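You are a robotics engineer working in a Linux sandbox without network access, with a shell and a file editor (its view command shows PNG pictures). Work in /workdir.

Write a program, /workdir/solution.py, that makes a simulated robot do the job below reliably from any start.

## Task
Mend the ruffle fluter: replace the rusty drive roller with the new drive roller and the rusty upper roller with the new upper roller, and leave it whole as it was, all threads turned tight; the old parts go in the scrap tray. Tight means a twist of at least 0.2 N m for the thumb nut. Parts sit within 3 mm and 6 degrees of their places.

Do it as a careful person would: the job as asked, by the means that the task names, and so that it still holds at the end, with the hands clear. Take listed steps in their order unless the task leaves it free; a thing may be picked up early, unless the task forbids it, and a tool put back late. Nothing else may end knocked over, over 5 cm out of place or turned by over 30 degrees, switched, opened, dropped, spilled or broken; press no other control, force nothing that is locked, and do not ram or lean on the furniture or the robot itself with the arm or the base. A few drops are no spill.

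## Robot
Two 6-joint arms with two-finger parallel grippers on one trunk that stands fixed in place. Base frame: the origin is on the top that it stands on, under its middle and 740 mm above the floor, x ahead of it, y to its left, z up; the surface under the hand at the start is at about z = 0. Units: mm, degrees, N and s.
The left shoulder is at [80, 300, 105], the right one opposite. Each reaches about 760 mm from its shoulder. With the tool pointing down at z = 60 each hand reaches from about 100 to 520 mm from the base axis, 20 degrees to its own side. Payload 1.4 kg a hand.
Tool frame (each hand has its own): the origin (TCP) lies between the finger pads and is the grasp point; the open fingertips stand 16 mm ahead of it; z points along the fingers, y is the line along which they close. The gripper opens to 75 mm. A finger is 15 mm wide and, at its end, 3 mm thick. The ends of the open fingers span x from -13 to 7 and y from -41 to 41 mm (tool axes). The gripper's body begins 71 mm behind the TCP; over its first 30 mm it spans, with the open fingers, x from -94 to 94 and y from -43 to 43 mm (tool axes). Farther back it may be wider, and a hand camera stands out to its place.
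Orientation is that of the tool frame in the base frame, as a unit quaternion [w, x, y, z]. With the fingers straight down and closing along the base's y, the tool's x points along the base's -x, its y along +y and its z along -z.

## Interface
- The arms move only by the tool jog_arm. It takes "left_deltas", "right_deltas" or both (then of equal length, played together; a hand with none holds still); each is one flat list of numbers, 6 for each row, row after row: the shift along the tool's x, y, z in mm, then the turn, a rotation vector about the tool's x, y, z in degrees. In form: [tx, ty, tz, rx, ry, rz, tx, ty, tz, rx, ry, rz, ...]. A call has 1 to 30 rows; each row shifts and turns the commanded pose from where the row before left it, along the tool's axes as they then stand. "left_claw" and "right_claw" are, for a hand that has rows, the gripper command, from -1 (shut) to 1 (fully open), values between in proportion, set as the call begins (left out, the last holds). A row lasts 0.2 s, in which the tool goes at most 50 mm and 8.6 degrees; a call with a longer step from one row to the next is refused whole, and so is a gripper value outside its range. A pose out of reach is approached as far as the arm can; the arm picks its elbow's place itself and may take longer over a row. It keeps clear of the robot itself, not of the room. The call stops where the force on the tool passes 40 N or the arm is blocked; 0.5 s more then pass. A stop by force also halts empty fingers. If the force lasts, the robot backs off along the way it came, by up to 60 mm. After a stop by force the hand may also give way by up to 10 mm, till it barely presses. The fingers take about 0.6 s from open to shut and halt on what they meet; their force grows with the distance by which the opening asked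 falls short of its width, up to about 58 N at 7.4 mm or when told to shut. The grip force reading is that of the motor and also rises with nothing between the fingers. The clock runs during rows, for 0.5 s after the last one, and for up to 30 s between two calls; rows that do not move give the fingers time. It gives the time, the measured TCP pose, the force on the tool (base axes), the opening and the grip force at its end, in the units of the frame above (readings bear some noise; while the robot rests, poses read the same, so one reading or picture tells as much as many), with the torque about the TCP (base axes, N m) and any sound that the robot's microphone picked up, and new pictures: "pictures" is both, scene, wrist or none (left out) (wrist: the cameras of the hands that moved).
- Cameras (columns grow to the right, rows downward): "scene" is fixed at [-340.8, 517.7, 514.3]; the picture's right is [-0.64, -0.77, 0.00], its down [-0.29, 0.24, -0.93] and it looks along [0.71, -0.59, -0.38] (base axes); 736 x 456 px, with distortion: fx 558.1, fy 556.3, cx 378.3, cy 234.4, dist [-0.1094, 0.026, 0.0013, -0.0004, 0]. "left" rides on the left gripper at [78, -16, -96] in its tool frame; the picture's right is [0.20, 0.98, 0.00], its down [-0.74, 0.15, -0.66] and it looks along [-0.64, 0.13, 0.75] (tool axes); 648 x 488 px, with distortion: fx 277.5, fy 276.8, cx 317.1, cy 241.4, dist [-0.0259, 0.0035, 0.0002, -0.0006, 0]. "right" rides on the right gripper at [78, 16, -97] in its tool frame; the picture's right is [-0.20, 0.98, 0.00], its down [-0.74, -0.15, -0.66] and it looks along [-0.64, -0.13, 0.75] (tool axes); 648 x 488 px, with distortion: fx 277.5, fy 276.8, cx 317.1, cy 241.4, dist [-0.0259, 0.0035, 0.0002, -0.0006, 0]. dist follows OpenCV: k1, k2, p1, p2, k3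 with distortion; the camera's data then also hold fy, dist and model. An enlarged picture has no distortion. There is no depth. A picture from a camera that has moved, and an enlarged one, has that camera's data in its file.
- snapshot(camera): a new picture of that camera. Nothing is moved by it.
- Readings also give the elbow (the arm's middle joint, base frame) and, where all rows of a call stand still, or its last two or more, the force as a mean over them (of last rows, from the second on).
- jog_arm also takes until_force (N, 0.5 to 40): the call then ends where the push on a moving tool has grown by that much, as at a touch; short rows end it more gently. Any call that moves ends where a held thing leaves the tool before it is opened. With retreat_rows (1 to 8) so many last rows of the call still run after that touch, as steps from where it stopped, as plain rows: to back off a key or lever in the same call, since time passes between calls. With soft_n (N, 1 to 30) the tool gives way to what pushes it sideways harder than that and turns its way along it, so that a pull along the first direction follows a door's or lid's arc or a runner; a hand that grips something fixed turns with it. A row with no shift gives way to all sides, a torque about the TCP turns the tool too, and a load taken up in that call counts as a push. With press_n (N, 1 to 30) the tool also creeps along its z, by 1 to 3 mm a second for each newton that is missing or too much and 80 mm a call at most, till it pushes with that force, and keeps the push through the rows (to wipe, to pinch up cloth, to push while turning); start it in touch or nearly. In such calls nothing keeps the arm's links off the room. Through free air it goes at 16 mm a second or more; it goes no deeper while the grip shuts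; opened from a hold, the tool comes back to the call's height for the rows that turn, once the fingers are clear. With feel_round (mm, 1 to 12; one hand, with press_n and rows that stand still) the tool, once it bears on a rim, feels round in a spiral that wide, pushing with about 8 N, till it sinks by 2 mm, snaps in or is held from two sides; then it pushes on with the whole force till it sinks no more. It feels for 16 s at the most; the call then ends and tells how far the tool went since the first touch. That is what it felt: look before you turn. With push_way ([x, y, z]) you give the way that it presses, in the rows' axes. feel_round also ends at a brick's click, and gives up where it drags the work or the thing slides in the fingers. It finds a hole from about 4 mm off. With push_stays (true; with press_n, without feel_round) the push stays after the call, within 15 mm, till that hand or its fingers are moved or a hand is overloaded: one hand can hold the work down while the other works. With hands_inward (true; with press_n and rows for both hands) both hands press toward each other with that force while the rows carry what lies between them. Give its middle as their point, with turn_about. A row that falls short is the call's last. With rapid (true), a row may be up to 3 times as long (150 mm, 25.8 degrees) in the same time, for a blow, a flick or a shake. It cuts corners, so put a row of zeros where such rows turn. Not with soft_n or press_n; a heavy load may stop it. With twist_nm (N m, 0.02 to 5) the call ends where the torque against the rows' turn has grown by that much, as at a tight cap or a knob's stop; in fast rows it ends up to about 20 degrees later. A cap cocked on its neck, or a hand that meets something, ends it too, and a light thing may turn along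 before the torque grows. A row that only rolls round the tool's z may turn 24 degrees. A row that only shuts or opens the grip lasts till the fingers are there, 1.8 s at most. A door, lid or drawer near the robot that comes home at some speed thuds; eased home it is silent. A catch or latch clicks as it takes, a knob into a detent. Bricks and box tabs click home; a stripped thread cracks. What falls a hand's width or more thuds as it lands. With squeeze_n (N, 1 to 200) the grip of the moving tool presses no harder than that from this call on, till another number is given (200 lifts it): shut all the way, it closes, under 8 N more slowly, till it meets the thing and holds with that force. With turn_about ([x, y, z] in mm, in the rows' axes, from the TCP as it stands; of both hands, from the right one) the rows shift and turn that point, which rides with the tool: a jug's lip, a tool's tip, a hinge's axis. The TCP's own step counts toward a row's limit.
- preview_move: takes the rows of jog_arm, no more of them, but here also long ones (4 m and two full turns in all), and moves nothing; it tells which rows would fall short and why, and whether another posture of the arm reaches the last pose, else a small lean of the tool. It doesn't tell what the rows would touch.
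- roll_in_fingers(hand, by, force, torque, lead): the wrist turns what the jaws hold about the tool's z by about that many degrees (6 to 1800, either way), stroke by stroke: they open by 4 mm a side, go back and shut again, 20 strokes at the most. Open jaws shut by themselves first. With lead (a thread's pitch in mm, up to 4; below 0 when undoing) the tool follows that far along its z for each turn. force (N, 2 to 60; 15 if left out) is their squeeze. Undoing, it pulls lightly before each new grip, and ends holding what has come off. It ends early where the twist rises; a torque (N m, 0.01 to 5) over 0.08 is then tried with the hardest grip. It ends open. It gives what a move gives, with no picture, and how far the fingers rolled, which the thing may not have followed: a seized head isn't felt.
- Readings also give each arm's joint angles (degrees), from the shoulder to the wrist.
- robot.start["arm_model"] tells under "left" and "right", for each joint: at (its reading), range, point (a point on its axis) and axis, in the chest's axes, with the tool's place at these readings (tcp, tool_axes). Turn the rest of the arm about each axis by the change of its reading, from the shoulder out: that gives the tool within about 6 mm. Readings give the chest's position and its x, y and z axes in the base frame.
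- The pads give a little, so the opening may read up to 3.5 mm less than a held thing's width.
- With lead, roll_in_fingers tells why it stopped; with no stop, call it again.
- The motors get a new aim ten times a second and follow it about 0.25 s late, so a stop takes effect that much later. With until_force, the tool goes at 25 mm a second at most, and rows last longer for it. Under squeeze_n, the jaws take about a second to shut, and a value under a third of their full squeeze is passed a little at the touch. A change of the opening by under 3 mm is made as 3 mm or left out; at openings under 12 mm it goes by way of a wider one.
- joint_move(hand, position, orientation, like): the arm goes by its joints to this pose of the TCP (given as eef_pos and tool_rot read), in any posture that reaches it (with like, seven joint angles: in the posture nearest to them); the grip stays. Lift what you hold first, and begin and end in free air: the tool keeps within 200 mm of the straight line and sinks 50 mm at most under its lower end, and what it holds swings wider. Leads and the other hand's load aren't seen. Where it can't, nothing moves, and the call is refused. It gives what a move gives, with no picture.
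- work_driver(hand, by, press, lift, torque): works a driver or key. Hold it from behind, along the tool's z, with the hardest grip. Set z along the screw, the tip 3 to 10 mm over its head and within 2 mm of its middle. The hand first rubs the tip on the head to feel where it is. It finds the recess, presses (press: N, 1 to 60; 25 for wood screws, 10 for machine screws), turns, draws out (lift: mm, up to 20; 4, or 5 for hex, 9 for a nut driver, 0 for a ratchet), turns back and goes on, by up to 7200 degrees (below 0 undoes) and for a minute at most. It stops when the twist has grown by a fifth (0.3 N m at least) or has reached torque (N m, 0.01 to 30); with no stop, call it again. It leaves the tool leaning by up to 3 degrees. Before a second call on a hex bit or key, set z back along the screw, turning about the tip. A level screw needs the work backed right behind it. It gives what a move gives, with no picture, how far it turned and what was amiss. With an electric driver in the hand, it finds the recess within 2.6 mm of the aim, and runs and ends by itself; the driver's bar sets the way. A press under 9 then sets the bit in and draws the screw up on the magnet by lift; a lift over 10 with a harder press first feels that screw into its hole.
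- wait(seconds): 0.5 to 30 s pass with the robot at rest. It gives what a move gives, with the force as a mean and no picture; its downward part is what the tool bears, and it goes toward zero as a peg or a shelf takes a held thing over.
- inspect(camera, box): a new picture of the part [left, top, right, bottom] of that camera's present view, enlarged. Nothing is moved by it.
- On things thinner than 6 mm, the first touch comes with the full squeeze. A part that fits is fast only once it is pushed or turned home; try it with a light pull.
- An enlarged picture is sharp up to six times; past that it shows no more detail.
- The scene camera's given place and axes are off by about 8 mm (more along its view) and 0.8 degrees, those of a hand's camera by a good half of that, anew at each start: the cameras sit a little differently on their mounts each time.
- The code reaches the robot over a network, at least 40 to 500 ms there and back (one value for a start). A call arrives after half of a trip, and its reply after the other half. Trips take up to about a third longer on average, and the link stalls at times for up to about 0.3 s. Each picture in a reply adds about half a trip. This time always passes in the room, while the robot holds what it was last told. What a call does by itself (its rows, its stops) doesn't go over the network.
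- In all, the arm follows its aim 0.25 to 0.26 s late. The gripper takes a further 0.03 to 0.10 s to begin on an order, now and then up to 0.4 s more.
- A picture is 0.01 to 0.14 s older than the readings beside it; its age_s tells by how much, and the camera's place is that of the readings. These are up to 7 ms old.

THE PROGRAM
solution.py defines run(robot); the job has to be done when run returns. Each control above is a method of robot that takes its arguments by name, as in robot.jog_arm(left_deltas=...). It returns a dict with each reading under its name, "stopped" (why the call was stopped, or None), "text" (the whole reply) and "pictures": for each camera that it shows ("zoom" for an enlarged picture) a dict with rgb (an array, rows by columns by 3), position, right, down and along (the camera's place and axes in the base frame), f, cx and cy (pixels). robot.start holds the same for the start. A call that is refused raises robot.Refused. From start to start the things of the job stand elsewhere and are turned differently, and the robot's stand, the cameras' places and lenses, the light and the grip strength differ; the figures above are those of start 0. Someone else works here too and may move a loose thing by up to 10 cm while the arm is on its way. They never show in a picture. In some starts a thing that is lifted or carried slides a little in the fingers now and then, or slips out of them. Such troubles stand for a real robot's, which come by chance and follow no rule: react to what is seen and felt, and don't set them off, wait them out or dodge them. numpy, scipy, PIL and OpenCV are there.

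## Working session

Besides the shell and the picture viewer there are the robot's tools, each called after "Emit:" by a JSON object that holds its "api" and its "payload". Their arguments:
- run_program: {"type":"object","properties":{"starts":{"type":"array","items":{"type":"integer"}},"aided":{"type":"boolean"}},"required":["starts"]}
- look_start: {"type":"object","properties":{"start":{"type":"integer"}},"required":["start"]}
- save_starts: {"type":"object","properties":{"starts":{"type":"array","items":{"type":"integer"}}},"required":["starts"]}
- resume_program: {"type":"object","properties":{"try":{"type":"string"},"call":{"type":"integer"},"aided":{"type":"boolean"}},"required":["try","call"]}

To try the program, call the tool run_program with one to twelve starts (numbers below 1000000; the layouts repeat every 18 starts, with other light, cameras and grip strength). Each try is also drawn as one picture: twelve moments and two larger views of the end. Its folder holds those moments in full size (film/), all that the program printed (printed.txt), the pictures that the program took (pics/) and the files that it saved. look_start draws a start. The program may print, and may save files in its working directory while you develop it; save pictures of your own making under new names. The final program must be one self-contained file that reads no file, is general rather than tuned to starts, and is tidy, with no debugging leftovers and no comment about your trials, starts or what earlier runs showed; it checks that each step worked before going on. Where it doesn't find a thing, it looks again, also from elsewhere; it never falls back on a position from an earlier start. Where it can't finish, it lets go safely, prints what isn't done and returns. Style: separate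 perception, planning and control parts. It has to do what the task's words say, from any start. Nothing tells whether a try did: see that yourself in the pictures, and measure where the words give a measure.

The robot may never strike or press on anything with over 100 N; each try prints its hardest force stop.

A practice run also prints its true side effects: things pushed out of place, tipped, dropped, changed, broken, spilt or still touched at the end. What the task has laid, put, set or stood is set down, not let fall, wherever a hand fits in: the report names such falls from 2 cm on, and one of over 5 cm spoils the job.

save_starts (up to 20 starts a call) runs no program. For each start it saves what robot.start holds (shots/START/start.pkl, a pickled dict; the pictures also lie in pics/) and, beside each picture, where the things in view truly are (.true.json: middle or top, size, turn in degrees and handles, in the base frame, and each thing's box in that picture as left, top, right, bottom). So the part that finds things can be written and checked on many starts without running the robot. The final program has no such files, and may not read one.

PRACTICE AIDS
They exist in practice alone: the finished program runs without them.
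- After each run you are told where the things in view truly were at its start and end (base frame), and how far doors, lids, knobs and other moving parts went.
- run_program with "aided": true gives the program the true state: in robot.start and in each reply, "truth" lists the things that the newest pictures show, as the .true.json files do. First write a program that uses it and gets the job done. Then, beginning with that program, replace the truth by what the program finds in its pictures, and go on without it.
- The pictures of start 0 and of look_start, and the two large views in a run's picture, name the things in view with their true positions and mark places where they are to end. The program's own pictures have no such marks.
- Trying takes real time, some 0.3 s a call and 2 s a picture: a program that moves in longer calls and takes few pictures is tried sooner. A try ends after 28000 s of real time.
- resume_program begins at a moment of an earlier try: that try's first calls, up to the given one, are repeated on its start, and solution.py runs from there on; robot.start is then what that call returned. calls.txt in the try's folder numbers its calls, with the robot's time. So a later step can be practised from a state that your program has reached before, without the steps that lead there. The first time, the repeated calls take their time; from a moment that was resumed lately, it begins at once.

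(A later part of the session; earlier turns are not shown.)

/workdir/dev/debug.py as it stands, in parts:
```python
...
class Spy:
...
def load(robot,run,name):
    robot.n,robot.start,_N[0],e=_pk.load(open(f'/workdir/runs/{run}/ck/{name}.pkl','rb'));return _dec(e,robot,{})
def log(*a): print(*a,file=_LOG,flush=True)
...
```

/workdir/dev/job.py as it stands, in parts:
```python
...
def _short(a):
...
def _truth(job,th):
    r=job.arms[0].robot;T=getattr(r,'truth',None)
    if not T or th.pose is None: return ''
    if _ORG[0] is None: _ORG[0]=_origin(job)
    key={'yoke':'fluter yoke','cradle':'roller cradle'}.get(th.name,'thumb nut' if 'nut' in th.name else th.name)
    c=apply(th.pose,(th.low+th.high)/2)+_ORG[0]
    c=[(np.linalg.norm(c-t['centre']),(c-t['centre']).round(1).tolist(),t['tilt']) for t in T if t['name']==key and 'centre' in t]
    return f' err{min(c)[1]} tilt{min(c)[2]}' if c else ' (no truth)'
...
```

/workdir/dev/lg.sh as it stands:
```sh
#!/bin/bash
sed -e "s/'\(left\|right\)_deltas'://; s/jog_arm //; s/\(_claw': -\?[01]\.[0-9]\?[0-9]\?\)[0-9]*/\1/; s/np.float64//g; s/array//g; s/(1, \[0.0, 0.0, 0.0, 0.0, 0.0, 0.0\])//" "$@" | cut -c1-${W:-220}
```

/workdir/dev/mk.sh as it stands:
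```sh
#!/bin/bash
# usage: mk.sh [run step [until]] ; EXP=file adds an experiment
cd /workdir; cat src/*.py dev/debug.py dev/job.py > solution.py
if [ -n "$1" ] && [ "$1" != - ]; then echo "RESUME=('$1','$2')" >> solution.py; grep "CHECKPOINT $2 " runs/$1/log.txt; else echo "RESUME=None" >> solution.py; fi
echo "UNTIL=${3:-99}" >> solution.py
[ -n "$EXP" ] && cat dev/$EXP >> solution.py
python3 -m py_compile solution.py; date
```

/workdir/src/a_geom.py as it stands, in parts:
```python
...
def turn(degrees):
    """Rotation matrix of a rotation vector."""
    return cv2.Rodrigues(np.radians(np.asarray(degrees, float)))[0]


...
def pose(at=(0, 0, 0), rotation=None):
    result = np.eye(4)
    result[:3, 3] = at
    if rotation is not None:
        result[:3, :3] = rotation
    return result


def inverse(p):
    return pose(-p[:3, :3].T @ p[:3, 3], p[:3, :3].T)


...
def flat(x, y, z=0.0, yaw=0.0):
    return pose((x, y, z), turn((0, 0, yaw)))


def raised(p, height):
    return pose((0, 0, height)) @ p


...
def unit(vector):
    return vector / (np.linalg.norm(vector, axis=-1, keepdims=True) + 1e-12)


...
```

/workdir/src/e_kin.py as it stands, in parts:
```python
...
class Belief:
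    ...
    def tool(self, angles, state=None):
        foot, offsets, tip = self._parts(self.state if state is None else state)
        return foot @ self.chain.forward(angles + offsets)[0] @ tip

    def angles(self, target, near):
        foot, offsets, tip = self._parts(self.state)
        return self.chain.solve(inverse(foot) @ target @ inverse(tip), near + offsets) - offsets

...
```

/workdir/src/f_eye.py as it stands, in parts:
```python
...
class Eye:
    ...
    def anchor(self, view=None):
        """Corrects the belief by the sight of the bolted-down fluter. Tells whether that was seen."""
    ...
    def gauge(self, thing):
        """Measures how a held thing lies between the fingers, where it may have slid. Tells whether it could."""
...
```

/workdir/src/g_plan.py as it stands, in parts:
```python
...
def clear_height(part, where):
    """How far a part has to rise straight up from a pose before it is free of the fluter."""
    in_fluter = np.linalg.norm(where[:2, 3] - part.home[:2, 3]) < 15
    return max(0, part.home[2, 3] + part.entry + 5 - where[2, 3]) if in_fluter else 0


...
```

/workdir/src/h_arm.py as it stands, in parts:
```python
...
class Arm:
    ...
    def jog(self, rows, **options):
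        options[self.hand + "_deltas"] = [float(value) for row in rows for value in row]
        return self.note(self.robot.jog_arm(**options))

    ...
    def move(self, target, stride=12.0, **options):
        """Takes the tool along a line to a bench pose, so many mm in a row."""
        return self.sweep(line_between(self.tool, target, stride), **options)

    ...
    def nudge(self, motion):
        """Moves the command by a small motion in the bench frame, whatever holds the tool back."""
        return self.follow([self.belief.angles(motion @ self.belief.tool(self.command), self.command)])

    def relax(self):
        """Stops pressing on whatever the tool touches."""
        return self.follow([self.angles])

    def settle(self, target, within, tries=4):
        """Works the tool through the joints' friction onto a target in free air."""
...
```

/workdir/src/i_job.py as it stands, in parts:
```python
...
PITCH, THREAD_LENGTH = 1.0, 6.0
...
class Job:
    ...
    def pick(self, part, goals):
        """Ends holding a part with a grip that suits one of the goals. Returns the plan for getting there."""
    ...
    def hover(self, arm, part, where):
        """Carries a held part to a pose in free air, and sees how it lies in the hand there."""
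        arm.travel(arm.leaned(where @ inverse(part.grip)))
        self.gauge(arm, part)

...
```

View /workdir/pics/m.png

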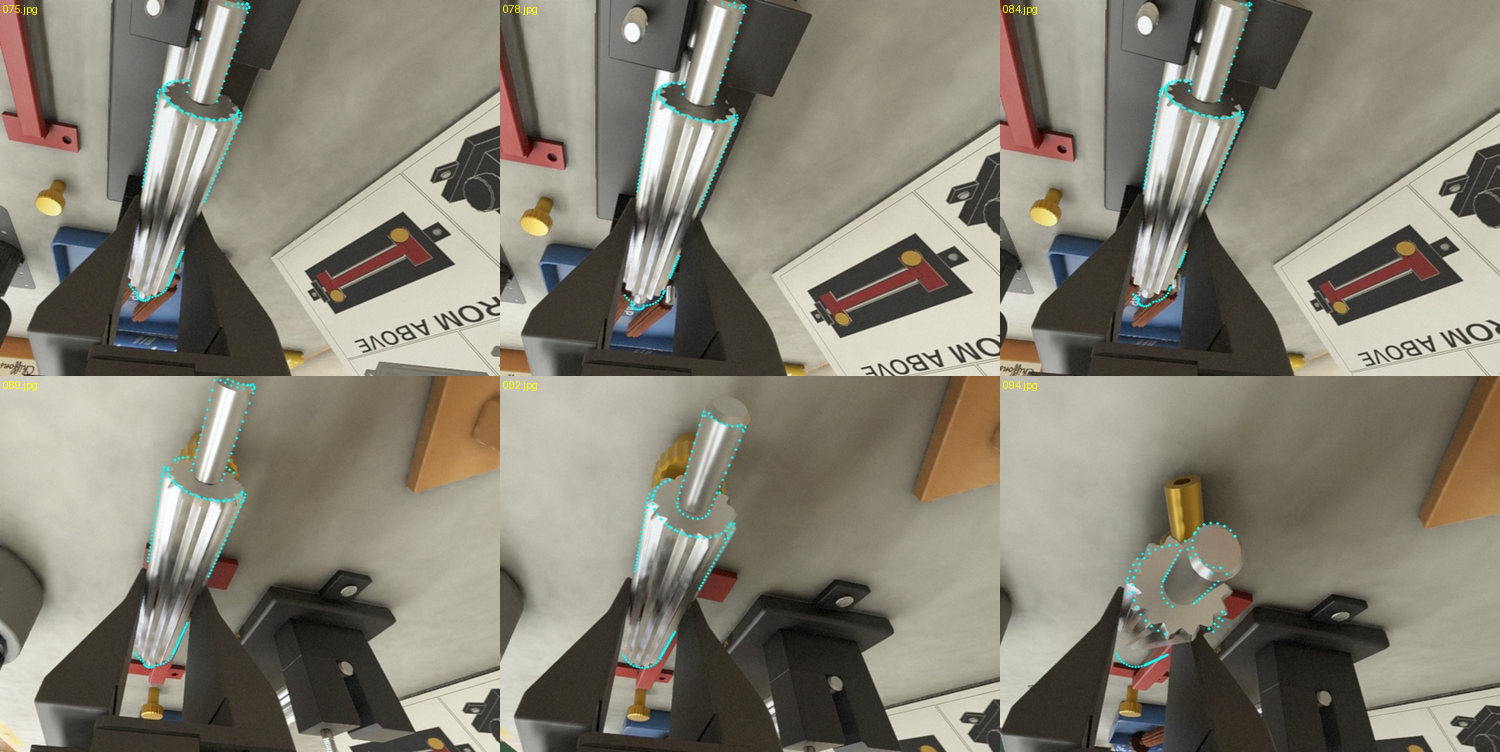

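```bash
cd /workdir && grep -l "feel_round\|press_n" dev/*.py src*/*.py; grep -c . runs/022*/log.txt; for s in 0 6 7; do awk '/> screw_on/{f=1} f' runs/022_start$s/log.txt | grep -v "^  fit" | grep "seat\|tighten\|screw_on\|gauge" | cut -c1-150; done; awk '/> tighten/{f=1} f' runs/022_start6/log.txt | head -32 | W=170 dev/lg.sh
```

```text
runs/022_start0/log.txt:924
runs/022_start5/log.txt:692
runs/022_start6/log.txt:862
runs/022_start7/log.txt:974
>> screw_on left thumb nut
>>> seat left left thumb nut [-21.0, 74.0, 101.0, 0.0, -0.0, 0.0] 2.5
  = gauge left thumb nut True [-19.4, 72.3, 134.2, -2.0, -1.7, 0.0]  err[0.1, -1.1, -3.8] tilt3 grip [3.8, -0.3, 37.0, -86.7, -149.6, 6.0]
  = gauge left thumb nut True [-20.2, 74.8, 117.6, -0.8, -0.4, 0.0]  err[-0.3, -1.0, 0.6] tilt2 grip [4.2, -0.3, 36.4, -86.9, -149.9, 5.4]
  = gauge left thumb nut True [-20.5, 73.5, 112.7, -0.2, -0.1, -0.0]  err[-0.5, -0.4, 0.7] tilt2 grip [4.3, -0.3, 36.1, -87.0, -150.1, 5.1]
  = gauge left thumb nut True [-20.1, 72.9, 113.5, -0.2, 0.1, -0.2]  err[-0.1, -0.0, 0.5] tilt2 grip [4.3, -0.4, 36.0, -87.0, -150.2, 4.8]
  = seat left thumb nut None [-21.8, 74.0, 103.0, -0.4, -0.3, -0.0]  err[-0.9, 0.1, 2.0] tilt0 grip [4.3, -0.4, 36.0, -87.0, -150.2, 4.8]
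>>>> tighten left left thumb nut
>>> check_seat left left thumb nut
>> screw_on right thumb nut
>>> seat right right thumb nut [21.0, -74.0, 101.0, -0.0, -0.0, 0.0] 2.5
  = gauge right thumb nut True [22.5, -74.2, 134.8, 0.6, -1.4, -0.2]  err[0.1, -0.4, -0.2] tilt0 grip [-0.0, -0.4, 41.0, 46.7, -172.7, -0.9]
  = gauge right thumb nut True [22.0, -74.3, 113.5, 0.1, 0.1, -0.5]  err[0.0, -0.4, -0.5] tilt2 grip [-0.2, -0.5, 41.2, 46.7, -172.5, -1.0]
  = seat right thumb nut None [21.6, -75.4, 100.8, -0.4, -0.1, -0.0]  err[0.6, -1.2, -0.2] tilt0 grip [-0.2, -0.5, 41.2, 46.7, -172.5, -1.0]
>>>> tighten right right thumb nut
>>> check_seat right right thumb nut
>> screw_on left thumb nut
>>> seat left left thumb nut [-21.0, 74.0, 101.0, 0.0, -0.0, -0.0] 2.5
  = gauge left thumb nut True [-16.7, 71.7, 136.7, -3.9, -4.5, 0.2]  err[1.0, 0.8, -0.4] tilt4 grip [2.1, -0.2, 40.8, -69.1, -164.9, 1.2]
  = gauge left thumb nut True [-20.9, 73.8, 114.7, -0.2, -0.5, 0.0]  err[-1.1, -0.1, 0.7] tilt1 grip [1.8, 0.2, 41.0, -69.3, -165.3, 1.1]
  = seat left thumb nut None [-21.5, 74.2, 102.3, -0.0, 0.1, -0.0]  err[-0.5, 0.2, 1.3] tilt0 grip [1.8, 0.2, 41.0, -69.3, -165.3, 1.1]
>>>> tighten left left thumb nut
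>>> check_seat left left thumb nut
>> screw_on right thumb nut
>>> seat right right thumb nut [21.0, -74.0, 101.0, 0.0, 0.0, 60.0] 2.5
  = gauge right thumb nut True [22.9, -72.8, 135.0, 1.0, -2.6, 60.0]  err[1.4, -1.4, -3.0] tilt2 grip [3.6, -0.5, 39.7, -22.8, -173.2, 1.3]
  = gauge right thumb nut True [22.4, -71.0, 115.2, 0.8, -0.6, 60.2]  err[1.4, -0.3, -0.8] tilt1 grip [3.9, -0.4, 39.4, -22.8, -173.3, 1.4]
  = gauge right thumb nut True [19.4, -74.9, 110.0, 0.0, 0.9, 60.3]  err[0.6, -0.8, -1.0] tilt2 grip [3.9, -0.3, 39.2, -22.8, -173.5, 1.4]
  = seat right thumb nut None [21.3, -74.2, 101.0, -0.2, -0.1, 60.0]  err[0.2, -0.2, 0.0] tilt0 grip [3.9, -0.3, 39.2, -22.8, -173.5, 1.4]
>>>> tighten right right thumb nut
>>> check_seat right right thumb nut
>> screw_on left thumb nut
>>> seat left left thumb nut [-21.0, 74.0, 101.0, -0.0, 0.0, 0.0] 2.5
  = gauge left thumb nut True [-19.1, 71.8, 134.6, -4.0, -3.4, 0.1]  err[0.9, 1.0, -1.5] tilt4 grip [-1.1, 0.4, 40.2, -68.4, -165.2, 0.9]
  = gauge left thumb nut True [-21.1, 73.0, 117.3, -0.2, -0.4, -0.1]  err[-0.2, 0.1, 0.3] tilt1 grip [-1.4, 0.5, 40.5, -68.3, -165.1, 1.1]
  = gauge left thumb nut True [-19.6, 74.1, 111.5, 0.4, 0.3, 0.3]  err[-0.5, 0.9, -0.5] tilt2 grip [-1.4, 0.5, 40.7, -68.2, -164.8, 1.2]
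  = gauge left thumb nut True [-21.6, 74.2, 112.8, 0.2, 0.0, -0.1]  err[-0.6, 0.1, -0.2] tilt1 grip [-1.4, 0.5, 40.8, -68.2, -164.7, 1.3]
  = gauge left thumb nut True [-20.5, 74.7, 114.2, 0.0, 0.0, 0.2]  err[-0.5, 0.7, 0.2] tilt1 grip [-1.4, 0.5, 40.8, -68.2, -164.7, 1.3]
  = gauge left thumb nut True [-20.6, 73.8, 110.5, 0.1, 0.1, -0.0]  err[-0.6, 0.8, -0.5] tilt1 grip [-1.4, 0.4, 40.7, -68.2, -164.8, 1.2]
  = gauge left thumb nut True [-20.6, 73.8, 112.5, 0.3, 0.2, -0.2]  err[-0.5, 0.7, -0.5] tilt1 grip [-1.4, 0.4, 40.8, -68.1, -164.6, 1.3]
!! seat the left thumb nut does not go into its place call 393
  = gauge left thumb nut True [-120.0, 104.7, 25.4, -0.9, -0.8, -15.8]  err[0.8, -4.0, -0.6] tilt0 grip [-2.3, 0.4, 41.5, -68.3, -165.1, 0.9]
>> screw_on left thumb nut
>>> seat left left thumb nut [-21.0, 74.0, 101.0, 0.0, -0.0, 0.0] 2.5
  = gauge left thumb nut True [-19.5, 74.7, 133.4, -3.2, -3.4, 0.4]  err[-0.5, 0.6, -0.7] tilt4 grip [2.4, -0.5, 39.3, -68.6, -164.9, 0.7]
  = gauge left thumb nut True [-19.9, 72.7, 116.5, -0.9, -0.8, -0.1]  err[-1.1, 1.0, 0.5] tilt2 grip [2.5, -0.4, 39.1, -68.8, -165.2, 0.3]
  = gauge left thumb nut True [-20.0, 73.4, 113.9, -0.2, -0.3, 0.1]  err[-1.1, 0.5, 0.9] tilt2 grip [2.4, -0.4, 39.0, -68.8, -165.4, 0.1]
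  = gauge left thumb nut True [-19.9, 73.8, 112.6, 0.3, -0.0, 0.0]  err[-0.9, 0.8, 0.6] tilt3 grip [2.4, -0.3, 39.0, -68.8, -165.4, 0.0]
  = gauge left thumb nut True [-20.7, 72.7, 112.6, 0.2, 0.0, -0.1]  err[-0.7, 0.7, 0.6] tilt2 grip [2.2, -0.2, 39.2, -68.8, -165.3, 0.0]
  = seat left thumb nut None [-21.5, 74.7, 101.5, -0.1, -0.0, 0.1]  err[-0.6, 0.8, 0.5] tilt0 grip [2.2, -0.2, 39.2, -68.8, -165.3, 0.0]
>>>> tighten left left thumb nut
>>> check_seat left left thumb nut
>> screw_on right thumb nut
>>> seat right right thumb nut [21.0, -74.0, 101.0, 0.0, -0.0, 0.0] 2.5
  = gauge right thumb nut True [27.2, -72.8, 138.1, 4.2, -5.1, 0.2]  err[1.7, -1.1, -2.0] tilt5 grip [-1.7, 0.2, 38.4, 68.5, -165.8, -0.5]
  = gauge right thumb nut True [20.1, -74.9, 113.9, -0.2, 0.2, 0.1]  err[0.1, 0.1, -0.1] tilt3 grip [-1.9, -0.0, 38.5, 68.5, -165.8, -0.4]
  = seat right thumb nut None [21.4, -73.3, 101.0, -0.2, -0.0, -0.0]  err[0.4, 0.7, -0.0] tilt0 grip [-1.9, -0.0, 38.5, 68.5, -165.8, -0.4]
>>>> tighten right right thumb nut
>>> check_seat right right thumb nut
>>>> tighten left left thumb nut
  #415 t781.8 { (1, [-0.2, 0.0, 0.0, 0.1, -0.0, 2.0])} -> p[289.8, 77.2, 134.3] F[-3.9, -0.2, -0.3] M[0.38, 0.01, 0.35] op24.6 g60.3  
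  #416 t783.1 wait {'seconds': 0.5} -> p[270.1, -399.0, 176.2] F[0.2, -0.1, -0.4] M[-0.01, 0.03, 0.0] op34.5 g0.1  
  #417 t784.1 { (1, [-0.2, 0.0, 0.0, 0.1, -0.0, 2.0])} -> p[289.6, 77.3, 134.2] F[-3.6, -0.7, 0.1] M[0.7, 0.09, 0.35] op24.6 g60.0  
  #418 t785.3 wait {'seconds': 0.5} -> p[270.1, -399.0, 176.2] F[-0.2, -0.5, 1.2] M[0.02, 0.01, 0.02] op34.5 g0.0  
  #419 t786.3 { (1, [-0.2, 0.0, 0.0, 0.1, -0.0, 2.0])} -> p[289.6, 77.0, 134.2] F[-2.4, -0.6, -0.9] M[0.58, 0.18, 0.33] op24.6 g59.9  
  #420 t787.6 wait {'seconds': 0.5} -> p[270.1, -399.0, 176.2] F[-0.2, 0.1, 0.8] M[0.01, 0.0, 0.04] op34.5 g0.1  
  #421 t788.5 { (1, [-0.2, -0.0, 0.0, 0.1, -0.0, 2.0])} -> p[288.7, 76.7, 134.1] F[-6.4, 2.1, -0.3] M[0.33, -0.18, 0.45] op24.6 g59.9  
  #422 t789.9 wait {'seconds': 0.5} -> p[270.1, -399.0, 176.2] F[0.8, 0.1, 0.1] M[0.0, -0.03, 0.0] op34.5 g0.0  
  #423 t790.8 { (1, [-0.3, -0.0, 0.0, 0.1, -0.0, 2.0])} -> p[289.6, 76.8, 134.0] F[-1.6, -1.2, -0.2] M[0.53, 0.13, 0.39] op24.6 g59.8  
  #424 t792.1 wait {'seconds': 0.5} -> p[270.1, -399.0, 176.2] F[-1.3, 0.2, 0.2] M[0.0, -0.02, -0.05] op34.5 g0.0  
  #425 t793.1 { (1, [-0.3, -0.0, 0.0, 0.1, -0.0, 2.0])} -> p[289.7, 76.4, 134.2] F[-0.7, -2.9, 0.2] M[0.42, 0.05, 0.38] op24.6 g59.9  
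  #426 t794.4 wait {'seconds': 0.5} -> p[270.1, -399.0, 176.2] F[0.8, -0.1, 0.5] M[0.04, 0.03, 0.0] op34.5 g0.0  
  #427 t795.3 { (1, [-0.3, -0.0, 0.0, 0.1, -0.0, 2.0])} -> p[289.9, 76.6, 134.0] F[-0.6, -1.0, 0.2] M[0.57, 0.13, 0.41] op24.6 g60.0  
  #428 t796.6 wait {'seconds': 0.5} -> p[270.1, -399.0, 176.2] F[0.6, -0.2, 0.6] M[0.0, -0.02, -0.01] op34.5 g0.1  
  #429 t797.6 { (1, [-0.3, -0.0, 0.0, 0.1, -0.0, 2.0])} -> p[290.1, 76.6, 134.2] F[-3.3, -1.6, 0.5] M[0.44, 0.07, 0.45] op24.6 g59.7  
  #430 t798.9 wait {'seconds': 0.5} -> p[270.1, -399.0, 176.2] F[0.1, -1.1, 0.0] M[-0.02, 0.04, 0.0] op34.5 g0.1  
  #431 t799.9 { (1, [-0.3, -0.0, 0.0, 0.1, -0.0, 2.0])} -> p[289.8, 76.1, 134.1] F[-2.8, -1.2, 0.3] M[0.45, 0.09, 0.45] op24.6 g60.2  
  #432 t801.2 wait {'seconds': 0.5} -> p[270.1, -399.0, 176.2] F[0.9, -0.2, 0.1] M[-0.01, -0.02, -0.02] op34.5 g0.0  
>>>> let_go left left thumb nut [-21.1, 74.0, 95.0, 0.0, -0.0, -0.0]
  #433 t802.1 { (1, [1.0, -5.0, 2.7, 0.7, 0.3, -3.4])} -> p[289.4, 75.5, 133.8] F[-1.7, 1.0, 0.0] M[0.1, -0.05, -0.09] op24.6 g59.9  
  #434 t803.3 {'left_claw': 0.15,  } -> p[289.6, 75.8, 133.9] F[-0.8, 1.0, -0.6] M[-0.04, -0.03, 0.0] op43.8 g0.0  
  #435 t804.7 { (3, [-1.9, -1.8, -50.2, 2.7, -3.9, 0.0])} -> p[289.9, 76.8, 178.4] F[0.8, -3.0, -0.3] M[0.06, -0.05, 0.07] op43.8 g0.1  
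>>> check_seat left left thumb nut
  fit104 score 0.84 n640 f278 d[-0.   0.2  0.5 -0.1  0.  -0.1] sd[0.1 0.1 0.2 0.1 0.1 0.1] 1.6s
  fit105 score 0.85 n62 f1336 d[ 0.1  0.4  0.1 -0.1 -0.1 -0. ] sd[0.6 0.3 0.8 0.6 0.6 0.5] 0.1s
  = spot left thumb nut True [-21.0, 74.3, 95.1, -0.1, -0.1, -0.0]  err[-0.1, 0.4, 0.1] tilt0 
CHECKPOINT 11 call 437
>> screw_on right thumb nut
>>> pick right thumb nut ([21.0, -74.0, 95.0, 0.0, 0.0, 0.0])
>>>> reach_for right thumb nut ([21.0, -74.0, 95.0, 0.0, 0.0, 0.0])
  = transfer (right,[-0.7, 0.2, 40.5, 22.7, 172.6, -1.2],[21.0, -74.0, 95.0, 0.0, 0.0, 60.0],True)
```

```bash
cd /workdir && awk '/> screw_down left/{f=1} f' runs/022_start0/log.txt | grep -v "wait\|  fit\|regrip" | head -120 | W=150 dev/lg.sh | tail -62; python3 - <<'EOF'
import pickle,glob
last=None
for f in sorted(glob.glob('/workdir/runs/022_start0/rec/*.pkl')):
    n=int(f[-8:-4]);name,kw,o=pickle.load(open(f,'rb'))
    t=[t for t in o.get('truth',[]) if 'nut' in t['name'] and abs(t['centre'][1]+26)<10 and abs(t['centre'][0]-289)<10]
    if t:
        k=(t[0]['centre'][2],t[0]['yaw'])
        if k!=last: print(n,k,end='; ');last=k
EOF
```

```text
  #471 t820.2 {'left_claw': 0.18,  } -> p[288.7, -20.3, 137.2] F[0.0, 0.2, 0.3] M[0.01, 0.03, 0.03] op44.6 g0.1  
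  #472 t823.3 {'rapid': True,  (12, [5.7, 11.2, -3.3, -27.8, -0.6, -169.1])} -> p[290.4, -24.7, 139.0] F[1.6, -2.3, 0.6] M[-0.12, -0.01, -0.09] op44.6
  #473 t825.0 {'left_claw': -1.0,  } -> p[291.0, -24.2, 138.4] F[2.7, -4.5, 0.1] M[0.01, 0.07, -0.06] op24.7 g57.3  
  #474 t829.2 {'rapid': True, 'twist_nm': 0.2,  (22, [17.1, -10.3, 0.4, 27.2, 3.1, 169.1])} -> p[287.1, -25.3, 138.5] F[0.4, -0.5, 0.8] M[-0.04, 0.11,
  #475 t830.3 {'left_claw': 0.18,  } -> p[286.9, -25.5, 138.4] F[-0.6, -0.4, 0.1] M[-0.03, 0.02, -0.06] op44.6 g0.1  
  #476 t831.4 {'rapid': True,  (2, [1.9, 5.2, -2.3, -3.4, 0.0, -16.7])} -> p[287.2, -24.9, 136.5] F[6.2, -7.2, 3.4] M[-0.03, 0.04, -0.11] op44.6 g0.0 
  = spot left thumb nut True [-21.0, 73.9, 94.9, 0.0, -0.1, -0.0]  err[-0.1, -0.1, -0.1] tilt0 
  #479 t834.8 { (1, [-2.6, 1.0, -0.9, -0.2, -0.5, 0.3])} -> p[288.2, -23.4, 136.3] F[-1.7, 2.0, -2.3] M[-0.09, -0.03, -0.07] op44.6 g0.1  
  #480 t835.7 { (1, [-1.6, -0.2, -1.0, 0.2, -0.3, 0.3])} -> p[288.7, -23.1, 137.0] F[-1.3, 1.1, -2.0] M[-0.09, -0.02, 0.02] op44.6 g0.0  
  #481 t837.2 {'left_claw': -1.0,  } -> p[288.7, -24.2, 137.8] F[-0.7, 1.2, -0.6] M[-0.14, -0.04, 0.0] op24.7 g58.2  
>>>> tighten left left thumb nut
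  #482 t838.1 { (1, [-0.1, -0.0, 0.0, 0.3, 0.0, 2.0])} -> p[288.6, -24.3, 137.7] F[-1.9, -0.5, 0.3] M[0.32, -0.07, 0.14] op24.7 g58.5  
  #484 t840.2 { (1, [-0.1, -0.0, 0.0, 0.3, 0.0, 2.0])} -> p[288.6, -24.2, 137.7] F[-2.0, -2.5, 0.2] M[0.57, -0.03, 0.24] op24.7 g58.1  
  #486 t842.4 { (1, [-0.1, -0.0, 0.0, 0.3, 0.0, 2.0])} -> p[288.4, -24.2, 137.8] F[-0.9, -2.5, 0.2] M[0.6, -0.07, 0.39] op24.7 g57.8  
  #488 t844.6 { (1, [-0.1, -0.0, 0.0, 0.3, 0.0, 2.0])} -> p[288.3, -24.0, 137.6] F[-4.0, 2.4, -1.7] M[0.4, 0.11, 0.33] op24.7 g57.5  
  #490 t846.7 { (1, [-0.1, -0.0, 0.0, 0.3, 0.0, 2.0])} -> p[288.3, -24.0, 137.7] F[-3.1, -0.8, -0.1] M[0.6, -0.07, 0.36] op24.7 g57.7  
  #492 t848.8 { (1, [-0.1, -0.0, 0.0, 0.3, 0.0, 2.0])} -> p[288.3, -24.0, 137.7] F[-2.4, -0.8, 0.1] M[0.52, -0.03, 0.41] op24.7 g57.7  
  #494 t850.9 { (1, [-0.1, -0.1, 0.0, 0.3, 0.0, 2.0])} -> p[288.2, -23.9, 137.7] F[-2.5, 0.6, -0.7] M[0.25, 0.02, 0.5] op24.7 g57.5  
  #496 t853.0 { (1, [-0.1, -0.1, 0.0, 0.3, 0.0, 2.0])} -> p[288.2, -23.8, 137.8] F[-3.9, -0.9, 0.1] M[0.53, -0.1, 0.47] op24.7 g57.9  
>>>> let_go left left thumb nut [-21.0, 73.9, 94.9, 0.0, -0.1, -0.0]
  #498 t855.1 { (1, [2.6, -5.0, 4.0, 0.1, 0.7, -3.3])} -> p[287.5, -24.4, 137.6] F[0.3, -0.9, 0.0] M[-0.05, -0.09, 0.05] op24.7 g57.7  
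  #499 t856.2 {'left_claw': 0.15,  } -> p[287.5, -24.4, 137.7] F[1.2, -2.9, 2.0] M[0.02, 0.0, -0.04] op43.7 g0.1  
  #500 t857.5 { (3, [-6.9, -1.7, -50.9, 2.5, -3.9, -0.2])} -> p[287.5, -24.0, 180.0] F[-0.3, 1.6, -3.9] M[-0.08, -0.11, -0.02] op43.7 g0.1  
>>> check_seat left left thumb nut
  = spot left thumb nut True [-21.4, 73.9, 94.7, -0.1, -0.3, -0.0]  err[-0.5, -0.1, -0.3] tilt0 
CHECKPOINT 11 call 502
>> screw_on right thumb nut
>>> pick right thumb nut ([21.0, -74.0, 95.0, 0.0, 0.0, 0.0])
>>>> reach_for right thumb nut ([21.0, -74.0, 95.0, 0.0, 0.0, 0.0])
  = transfer (right,[-0.1, -0.1, 40.5, -45.8, 171.1, 1.2],[21.0, -74.0, 95.0, -0.0, -0.0, 0.0],True)
>>>>>> withdraw left
  #503 t863.7 { (21, [109.5, 431.1, -10.4, -7.5, 8.0, -28.9])} -> p[266.1, 400.3, 177.4] F[4.5, 0.4, 3.8] M[-0.01, 0.15, 0.07] op43.7 g0.1  
  #504 t864.8 {'right_claw': 0.21,  } -> p[273.4, -397.8, 177.1] F[-0.7, 0.3, 0.5] M[0.03, 0.0, -0.01] op45.6 g0.0  
  #505 t870.1 { (23, [-39.1, 233.6, 103.0, -6.0, 0.9, -76.5])} -> p[202.1, -176.4, 85.0] F[-1.1, -1.0, 1.3] M[-0.07, -0.01, -0.06] op45.6 g0.0  
  = spot right thumb nut True [-100.9, -81.7, -0.0, 0.0, -0.0, 45.0]  err[-0.9, -1.7, -0.0] tilt0 
  #507 t872.1 { (4, [7.5, -6.6, 44.7, 1.3, 0.3, 0.5])} -> p[203.7, -179.4, 40.1] F[0.7, 1.3, 1.8] M[0.01, 0.09, -0.01] op45.6 g0.0  
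  = spot right thumb nut True [-100.5, -81.6, -0.0, 0.0, -0.0, 45.0]  err[-0.5, -1.6, -0.0] tilt0 
  #509 t873.3 { (1, [0.5, -2.7, 1.0, 0.4, 0.3, 0.0])} -> p[206.0, -181.0, 39.0] F[-2.6, 0.1, 0.2] M[0.0, 0.08, -0.06] op45.6 g0.0  
  #510 t874.9 {'right_claw': -1.0,  } -> p[205.9, -181.3, 38.5] F[-1.2, 0.0, 3.3] M[0.01, 0.01, -0.02] op24.7 g58.0  
>>>> lift right right thumb nut
  #511 t876.0 { (2, [-2.6, -0.3, -23.0, 0.3, -0.8, -0.0])} -> p[204.8, -182.1, 53.6] F[-0.4, -0.2, -3.0] M[0.08, -0.04, -0.03] op24.7 g57.4  
>>> seat right right thumb nut [21.0, -74.0, 101.0, -0.0, -0.0, 0.0] 2.5
>>>> hover right right thumb nut [21.0, -74.0, 134.0, -0.0, -0.0, 0.0]
  #512 t879.4 { (13, [-92.2, -95.1, -106.0, 3.6, 1.4, 45.7])} -> p[330.7, -174.0, 174.0] F[-4.7, -1.4, -3.6] M[0.05, 0.0, 0.04] op24.7 g58.3  
  = gauge right thumb nut True [22.5, -74.2, 134.8, 0.6, -1.4, -0.2]  err[0.1, -0.4, -0.2] tilt0 grip [-0.0, -0.4, 41.0, 46.7, -172.7, -0.9]
  #514 t880.9 { (2, [0.1, 3.1, 25.0, -0.1, 1.4, -0.9])} -> p[330.2, -172.0, 152.8] F[1.0, -0.6, 2.9] M[-0.04, 0.1, 0.02] op24.7 g57.6  
  = gauge right thumb nut True [22.0, -74.3, 113.5, 0.1, 0.1, -0.5]  err[0.0, -0.4, -0.5] tilt2 grip [-0.2, -0.5, 41.2, 46.7, -172.5, -1.0]
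  #517 t884.2 { (1, [0.8, 0.7, 1.4, 0.1, -0.0, -0.4])} -> p[328.9, -172.0, 150.7] F[0.4, -0.2, 1.3] M[-0.01, 0.07, 0.01] op24.7 g58.4  
  #518 t885.8 { (4, [1.3, 1.1, 5.3, 0.1, -1.5, -0.6])} -> p[328.8, -172.3, 140.2] F[5.2, 1.4, 3.1] M[0.02, 0.08, -0.07] op24.7 g57.7  
  = seat right thumb nut None [21.6, -75.4, 100.8, -0.4, -0.1, -0.0]  err[0.6, -1.2, -0.2] tilt0 grip [-0.2, -0.5, 41.2, 46.7, -172.5, -1.0]
>>> screw_down right right thumb nut [-0.1, -0.1, 40.5, -45.8, 171.1, 1.2]
  #519 t889.1 {'rapid': True, 'twist_nm': 0.2,  (7, [-5.7, -3.9, 2.9, 2.4, -1.0, 91.4])} -> p[333.9, -174.1, 139.8] F[0.6, 0.6, 0.9] M[0.02, -0.21, 0.
  #520 t890.2 {'right_claw': 0.18,  } -> p[332.9, -174.5, 138.0] F[2.6, 2.2, 1.4] M[-0.04, 0.02, 0.02] op44.6 g0.1  
  #521 t893.4 {'rapid': True,  (12, [19.4, 9.4, -3.4, -9.7, 0.5, -180.6])} -> p[325.5, -175.0, 139.6] F[6.5, 2.1, 2.6] M[0.01, 0.0, -0.03] op44.6 g0.0
  #522 t894.4 {'right_claw': -1.0,  } -> p[326.1, -175.0, 139.1] F[1.3, 0.7, 0.2] M[-0.08, 0.0, -0.03] op24.7 g57.9  
  #523 t898.2 {'rapid': True, 'twist_nm': 0.2,  (13, [3.6, -17.2, 2.8, 11.0, 0.3, 181.0])} -> p[334.6, -176.4, 138.9] F[4.8, 1.8, 4.6] M[-0.07, -0.01,
  #524 t899.3 {'right_claw': 0.18,  } -> p[334.7, -176.3, 138.8] F[3.9, 1.7, 2.3] M[0.0, -0.04, 0.0] op44.6 g0.1  
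  #525 t902.6 {'rapid': True,  (13, [19.9, 14.6, -3.6, -11.0, 1.7, -180.9])} -> p[326.7, -173.7, 138.8] F[4.8, 4.6, 3.0] M[-0.07, -0.02, -0.07] op44.6
  #526 t904.2 {'right_claw': -1.0,  } -> p[326.5, -174.6, 138.5] F[3.7, 1.9, 1.2] M[-0.17, 0.24, -0.07] op24.7 g57.8  
  #527 t907.9 {'rapid': True, 'twist_nm': 0.2,  (13, [4.1, -15.7, 2.6, 10.9, 0.3, 181.0])} -> p[334.7, -176.9, 138.2] F[6.3, 3.8, 4.7] M[-0.43, 0.2, 0
  #528 t909.0 {'right_claw': 0.18,  } -> p[334.5, -177.6, 138.1] F[3.7, 1.0, 2.0] M[-0.04, -0.06, 0.02] op44.6 g0.0  
  #529 t912.2 {'rapid': True,  (12, [20.3, 14.6, -3.6, -11.0, 1.8, -180.9])} -> p[326.9, -176.0, 138.3] F[6.4, 2.3, 2.5] M[-0.02, 0.02, -0.07] op44.6 
1 (112.0, -90.0); 41 (112.0, 0.0); 49 (113.0, 160.0); 54 (113.0, -39.0); 59 (114.0, 122.0); 64 (114.0, -78.0); 71 (114.0, -79.0); 72 (114.0, 82.0); 77 (115.0, -118.0); 82 (115.0, 42.0); 87 (116.0, -158.0); 94 (116.0, 2.0); 99 (117.0, 163.0); 103 (117.0, -37.0); 111 (118.0, 124.0); 121 (118.0, -76.0); 389 (155.0, -165.0); 391 (135.0, -165.0); 393 (134.0, -165.0); 394 (128.0, -165.0); 396 (126.0, -165.0); 397 (127.0, -165.0); 398 (124.0, -165.0); 399 (129.0, -165.0); 402 (124.0, -165.0); 403 (130.0, -165.0); 406 (127.0, -165.0); 407 (126.0, -165.0); 409 (125.0, -165.0); 410 (118.0, -165.0); 411 (118.0, 117.0); 412 (118.0, 116.0); 415 (117.0, -54.0); 418 (117.0, -53.0); 419 (117.0, 137.0); 426 (116.0, -33.0); 430 (116.0, 157.0); 434 (115.0, -12.0); 438 (115.0, 179.0); 446 (114.0, 9.0); 450 (114.0, -161.0); 454 (114.0, -160.0); 455 (114.0, 29.0); 458 (114.0, 30.0); 459 (113.0, -140.0); 466 (113.0, 49.0); 469 (113.0, 50.0); 470 (112.0, -120.0); 474 (112.0, 179.0); 482 (112.0, 178.0); 484 (112.0, 177.0); 486 (112.0, 175.0); 488 (112.0, 174.0); 489 (112.0, 173.0); 490 (112.0, 172.0); 491 (112.0, 171.0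); 492 (112.0, 170.0); 494 (112.0, 168.0); 496 (112.0, 167.0); 497 (112.0, 166.0); 
```

```bash
cd /workdir && cat > dev/x5.py <<'EOF'
def run(robot):
    R=Spy(robot);job,_=load(R,'022_start7','10');_JOB[0]=job;nut=job.scene.nuts[0]
    plan=job.pick(nut,[nut.home]);arm=plan.arm;goal=raised(plan.goal,THREAD_LENGTH)
    above=raised(goal,clear_height(nut,goal));job.hover(arm,nut,raised(above,22))
    for k,(off,press,rnd) in enumerate([((2,0),8,3),((0,2),8,3),((-2,0),5,3),((0,-2.5),5,4),((2,2),8,4),((-2,2),3,4),((0,0),5,3)]):
        arm.move(raised(above,2)@inverse(nut.grip));arm.eye.anchor();job.gauge(arm,nut)
        sh=pose((*off,0));arm.settle(sh@above@inverse(nut.grip),.8)
        arm.move(sh@raised(goal,2)@inverse(nut.grip),3.5,touching=True)
        log('BEFORE',off,press,rnd,_short(nut.pose),_truth(job,nut))
        way=[float(v) for v in arm.tool[:3,:3].T@(0,0,-1.)]
        o=arm.jog([np.zeros(6)]*2,press_n=press,feel_round=rnd,push_way=way)
        log('AFTER',_short(nut.pose),_truth(job,nut),o['text'].split('\n')[0][:300])
        o=arm.jog([np.zeros(6)]*3)
        log('STILL',_short(nut.pose))
        arm.command=arm.angles.copy()
        arm.move(raised(arm.tool,12),4)
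        log('UP',_short(nut.pose))
EOF
EXP=x5.py dev/mk.sh -
```

```text
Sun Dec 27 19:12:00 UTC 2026
```

Emit:
{"api": "resume_program", "payload": {"try": "022_start7", "call": 338, "aided": true}}

```text
start 7: the program ran to its end; ended at 779 s after 86 calls; force stops 0; side effects: fluter nut1 is still touched; picture: runs/023_start7/film.png
truly, at the start (base frame, mm): new drive roller middle [225.0, 270.0, 35.0], turned -145.0 degrees; new upper roller middle [285.0, 324.0, 35.0], turned -145.0 degrees; fluter yoke middle [260.0, 0.0, 101.0], turned -90.0 degrees; thumb nut middle [239.0, 74.0, 112.0], turned -90.0 degrees; thumb nut middle [281.0, -74.0, 112.0], turned -90.0 degrees; rusty drive roller middle [260.0, -10.0, 52.0], turned 179.0 degrees; rusty upper roller middle [260.0, 0.0, 80.0], turned -177.0 degrees; scrap tray top [260.0, -290.0, 4.0], turned -90.0 degrees; roller cradle middle [252.0, 300.0, 19.0], turned -55.0 degrees; scrap tray middle [260.0, -290.0, 15.0], turned -90.0 degrees; leaflet middle [539.0, 108.0, 133.0], turned -91.0 degrees; fabric remnant middle [295.0, 610.0, 15.0], turned -88.0 degrees; fabric remnant middle [295.0, -610.0, 15.0], turned -93.0 degrees; fabric remnant middle [575.0, -610.0, 15.0], turned -87.0 degrees; fabric remnant middle [575.0, 610.0, 15.0], turned -91.0 degrees
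truly, at the end (base frame, mm): new drive roller middle [260.0, -9.0, 52.0], turned 180.0 degrees; new upper roller middle [260.0, 1.0, 80.0], turned 180.0 degrees; fluter yoke middle [260.0, 0.0, 101.0], turned -90.0 degrees; thumb nut middle [244.0, 70.0, 124.0], turned -91.0 degrees; thumb nut middle [121.0, -134.0, 17.0], turned -63.0 degrees; rusty drive roller middle [224.0, -282.0, 22.0], turned -24.0 degrees; rusty upper roller middle [292.0, -301.0, 18.0], turned -15.0 degrees; scrap tray top [260.0, -290.0, 4.0], turned -90.0 degrees; scrap tray middle [260.0, -290.0, 15.0], turned -90.0 degrees; roller cradle middle [250.0, 300.0, 19.0], turned -55.0 degrees; fabric remnant middle [295.0, -610.0, 15.0], turned -93.0 degrees; leaflet middle [539.0, 108.0, 133.0], turned -91.0 degrees; notions box middle [30.0, -672.0, 60.0], turned -180.0 degrees; fabric remnant middle [575.0, -610.0, 15.0], turned -87.0 degrees
```

```bash
cd /workdir && grep "BEFORE\|AFTER\|STILL\|^UP\|feel_round" runs/023_start7/log.txt | W=420 dev/lg.sh
```

```text
BEFORE (2, 0) 8 3 [-18.0, 71.8, 107.2, -0.7, -0.5, -0.1]  err[-1.2, 0.0, 0.2] tilt1
  #358 t614.8 {'press_n': 8, 'feel_round': 3, 'push_way': [0.04162295596183338, 0.005626605653867486, 0.9991175460604298],  (2, [0.0, 0.0, 0.0, 0.0, 0.0, 0.0])} -> p[246.7, 84.2, 147.7] F[-3.0, 2.7, 9.7] M[-0.07, -0.09, -0.07] op24.8 g51.0  the left tool went since the first touch: [0.2, 0.2, 0.0]
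AFTER [-17.8, 70.7, 106.7, -1.7, -0.5, 0.1]  err[-0.9, -0.8, -0.3] tilt2 time_s: 614.8
STILL [-17.8, 70.7, 106.7, -1.7, -0.5, 0.1]
UP [-17.6, 70.4, 106.8, -0.4, 0.7, -0.0]
BEFORE (0, 2) 8 3 [-22.2, 77.7, 107.3, -0.6, -0.7, 0.1]  err[-1.4, 0.9, 0.3] tilt1
  #369 t641.9 {'press_n': 8, 'feel_round': 3, 'push_way': [0.04071648869532128, 0.003057284567405627, 0.9991660625538668],  (2, [0.0, 0.0, 0.0, 0.0, 0.0, 0.0])} -> p[242.1, 88.7, 147.7] F[-2.2, 3.4, 9.0] M[-0.18, -0.12, 0.03] op24.8 g51.1  the left tool went since the first touch: [0.3, 0.1, -0.1]
AFTER [-22.7, 76.2, 106.8, -1.3, -0.5, 0.1]  err[-1.8, 0.6, -0.2] tilt2 time_s: 641.9
STILL [-22.7, 76.2, 106.8, -1.3, -0.5, 0.1]
UP [-21.8, 76.2, 106.8, -0.0, 0.7, 0.3]
BEFORE (-2, 0) 5 3 [-17.7, 67.5, 102.6, -1.2, -1.1, -0.0]  err[-2.0, 1.8, 1.6] tilt1
  #380 t669.6 {'press_n': 5, 'feel_round': 3, 'push_way': [0.05786915447774149, 0.0048083833454730706, 0.998312596539598],  (2, [0.0, 0.0, 0.0, 0.0, 0.0, 0.0])} -> p[246.4, 79.4, 135.8] F[-0.9, 0.5, 5.9] M[0.03, -0.14, 0.09] op24.8 g50.5  the left tool went since the first touch: [-0.2, 0.2, 0.0]
AFTER [-17.2, 66.6, 96.3, -2.3, -1.9, -0.4]  err[-0.8, 1.3, 1.3] tilt2 time_s: 669.6
STILL [-17.3, 66.5, 96.3, -2.3, -1.9, -0.5]
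UP [-16.8, 66.4, 96.3, -1.6, -1.3, -0.3]
BEFORE (0, -2.5) 5 4 [-19.7, 70.7, 108.2, -0.2, -0.4, 0.1]  err[-1.8, -0.3, 1.2] tilt2
  #391 t696.8 {'press_n': 5, 'feel_round': 4, 'push_way': [0.03496220364334584, 0.0018604259762124225, 0.9993869036222097],  (2, [0.0, 0.0, 0.0, 0.0, 0.0, 0.0])} -> p[243.9, 81.4, 148.4] F[-1.1, 1.1, 7.3] M[0.02, -0.13, -0.02] op24.8 g50.3  the left tool went since the first touch: [0.0, -1.0, -0.1]
AFTER [-19.6, 69.8, 107.7, 0.6, -1.1, 0.6]  err[-1.9, -0.4, 0.7] tilt2 time_s: 696.8
STILL [-19.6, 69.7, 107.7, 0.6, -1.1, 0.6]
UP [-19.0, 68.9, 107.7, 1.3, -0.5, 0.3]
BEFORE (2, 2) 8 4 [-17.6, 72.0, 107.3, -0.9, -0.7, -0.2]  err[0.1, 0.2, 0.3] tilt1
  #402 t723.9 {'press_n': 8, 'feel_round': 4, 'push_way': [0.051456206099001825, 0.006118279977477902, 0.9986565102696794],  (2, [0.0, 0.0, 0.0, 0.0, 0.0, 0.0])} -> p[245.6, 83.8, 147.8] F[0.6, -1.9, 9.5] M[0.07, -0.02, 0.07] op24.8 g50.7  the left tool went since the first touch: [-0.1, -0.6, 0.0]
AFTER [-16.7, 71.8, 107.0, -0.5, -1.1, -0.4]  err[0.9, 0.9, -0.0] tilt1 time_s: 723.9
STILL [-16.7, 71.7, 107.0, -0.5, -1.1, -0.3]
UP [-16.2, 71.1, 107.2, 0.2, -0.4, -0.3]
BEFORE (-2, 2) 3 4 [-22.1, 73.7, 100.8, -0.4, -0.1, 0.2]  err[-1.2, -0.2, -0.2] tilt0
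  #411 t749.5 {'press_n': 3, 'feel_round': 4, 'push_way': [0.04451468197474531, 0.006123080376202109, 0.9989899654027532],  (2, [0.0, 0.0, 0.0, 0.0, 0.0, 0.0])} -> p[242.7, 86.4, 140.8] F[-2.7, 0.7, 10.2] M[-0.13, -0.26, -0.03] op24.8 g51.1  the left tool went since the first touch: [0.1, 0.0, -0.7]
AFTER [-21.1, 72.5, 99.6, -1.4, -0.7, 0.4]  err[-0.3, -1.1, -1.4] tilt0 time_s: 749.5
STILL [-21.1, 72.5, 99.7, -1.4, -0.7, 0.4]
UP [-21.5, 72.7, 99.8, -0.3, 0.4, 0.4]
BEFORE (0, 0) 5 3 [-17.1, 70.7, 107.3, -1.0, -0.9, -0.0]  err[-1.3, 1.0, 0.3] tilt2
  #422 t776.7 {'press_n': 5, 'feel_round': 3, 'push_way': [0.023103317076620104, 0.006078559084564848, 0.9997146032040907],  (2, [0.0, 0.0, 0.0, 0.0, 0.0, 0.0])} -> p[247.3, 83.3, 147.9] F[-0.7, -0.9, 6.2] M[0.06, -0.06, 0.06] op24.8 g50.5  the left tool went since the first touch: [-0.3, 0.1, 0.0]
AFTER [-16.6, 70.5, 107.0, -1.5, -1.3, -0.7]  err[-1.0, 0.9, -0.0] tilt2 time_s: 776.7
STILL [-16.7, 70.5, 107.0, -1.5, -1.3, -0.7]
UP [-16.4, 70.5, 106.8, -1.0, -0.8, -0.5]
```

```bash
cd /workdir && cat > dev/x5.py <<'EOF'
def feel_for(job,arm,part,goal):
    level=part.pose[2,3];n=0
    for aim in [np.zeros(2)]+[1.6*turn((0,0,a))[:2,0] for a in range(0,360,60)]:
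        for _ in range(5):
            miss=goal[:2,3]+aim-part.pose[:2,3]
            if np.linalg.norm(miss)<0.5: break
            arm.nudge(flat(*(unit(miss)*np.clip(1.5*np.linalg.norm(miss),1.2,2.5))));n+=1
            log('   N',aim.round(1),(part.pose[:3,3]-part.home[:3,3]).round(1),arm.robot.last[arm.hand+'_contact_force'])
            if part.pose[2,3]<level-1.5: return n
    return False
def run(robot):
    R=Spy(robot);job,_=load(R,'022_start7','10');_JOB[0]=job;nut=job.scene.nuts[0]
    plan=job.pick(nut,[nut.home]);arm=plan.arm;goal=raised(plan.goal,THREAD_LENGTH)
    above=raised(goal,clear_height(nut,goal));job.hover(arm,nut,raised(above,22))
    for k,(off,bias) in enumerate([((2,0),(0,0)),((0,2),(0,0)),((-2,0),(0,0)),((0,-2.5),(0,0)),((1.5,0),(1.5,0)),((0,-1.5),(0,-1.5)),((-2,2),(-2,2)),((0,2.5),(0,2.5))]):
        arm.move(raised(above,2)@inverse(nut.grip));arm.eye.anchor();job.gauge(arm,nut)
        sh=pose((*off,0));arm.settle(sh@above@inverse(nut.grip),.8)
        arm.move(sh@raised(goal,1)@inverse(nut.grip),3.5,touching=True)
        log('BEFORE',off,bias,_short(nut.pose),_truth(job,nut))
        if nut.pose[2,3]>104:
            n=feel_for(job,arm,nut,pose((*bias,0))@goal)
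            log('AFTER',n,_short(nut.pose),_truth(job,nut))
            if n:
                arm.move(raised(arm.tool,-9),3.5,touching=True);log('DOWN',_short(nut.pose),_truth(job,nut))
        arm.relax();arm.move(raised(arm.tool,12),4)
        log('UP',_short(nut.pose))
EOF
EXP=x5.py dev/mk.sh -
```

```text
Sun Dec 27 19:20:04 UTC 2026
```

Emit:
{"api": "resume_program", "payload": {"try": "022_start7", "call": 338, "aided": true}}

```text
start 7: the program ran to its end; ended at 764 s after 204 calls; force stops 0; side effects: fluter nut1 is still touched; picture: runs/024_start7/film.png
truly, at the start (base frame, mm): new drive roller middle [225.0, 270.0, 35.0], turned -145.0 degrees; new upper roller middle [285.0, 324.0, 35.0], turned -145.0 degrees; fluter yoke middle [260.0, 0.0, 101.0], turned -90.0 degrees; thumb nut middle [239.0, 74.0, 112.0], turned -90.0 degrees; thumb nut middle [281.0, -74.0, 112.0], turned -90.0 degrees; rusty drive roller middle [260.0, -10.0, 52.0], turned 179.0 degrees; rusty upper roller middle [260.0, 0.0, 80.0], turned -177.0 degrees; scrap tray top [260.0, -290.0, 4.0], turned -90.0 degrees; roller cradle middle [252.0, 300.0, 19.0], turned -55.0 degrees; scrap tray middle [260.0, -290.0, 15.0], turned -90.0 degrees; leaflet middle [539.0, 108.0, 133.0], turned -91.0 degrees; fabric remnant middle [295.0, 610.0, 15.0], turned -88.0 degrees; fabric remnant middle [295.0, -610.0, 15.0], turned -93.0 degrees; fabric remnant middle [575.0, -610.0, 15.0], turned -87.0 degrees; fabric remnant middle [575.0, 610.0, 15.0], turned -91.0 degrees
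truly, at the end (base frame, mm): new drive roller middle [260.0, -9.0, 52.0], turned 180.0 degrees; new upper roller middle [260.0, 1.0, 80.0], turned 180.0 degrees; fluter yoke middle [261.0, -1.0, 101.0], turned -90.0 degrees; thumb nut middle [238.0, 77.0, 136.0], turned -92.0 degrees; thumb nut middle [121.0, -134.0, 17.0], turned -63.0 degrees; rusty drive roller middle [224.0, -282.0, 22.0], turned -24.0 degrees; rusty upper roller middle [292.0, -301.0, 18.0], turned -15.0 degrees; scrap tray top [260.0, -290.0, 4.0], turned -90.0 degrees; scrap tray middle [260.0, -290.0, 15.0], turned -90.0 degrees; roller cradle middle [250.0, 300.0, 19.0], turned -55.0 degrees; fabric remnant middle [295.0, -610.0, 15.0], turned -93.0 degrees; leaflet middle [539.0, 108.0, 133.0], turned -91.0 degrees; notions box middle [30.0, -672.0, 60.0], turned -180.0 degrees; fabric remnant middle [575.0, -610.0, 15.0], turned -87.0 degrees
```

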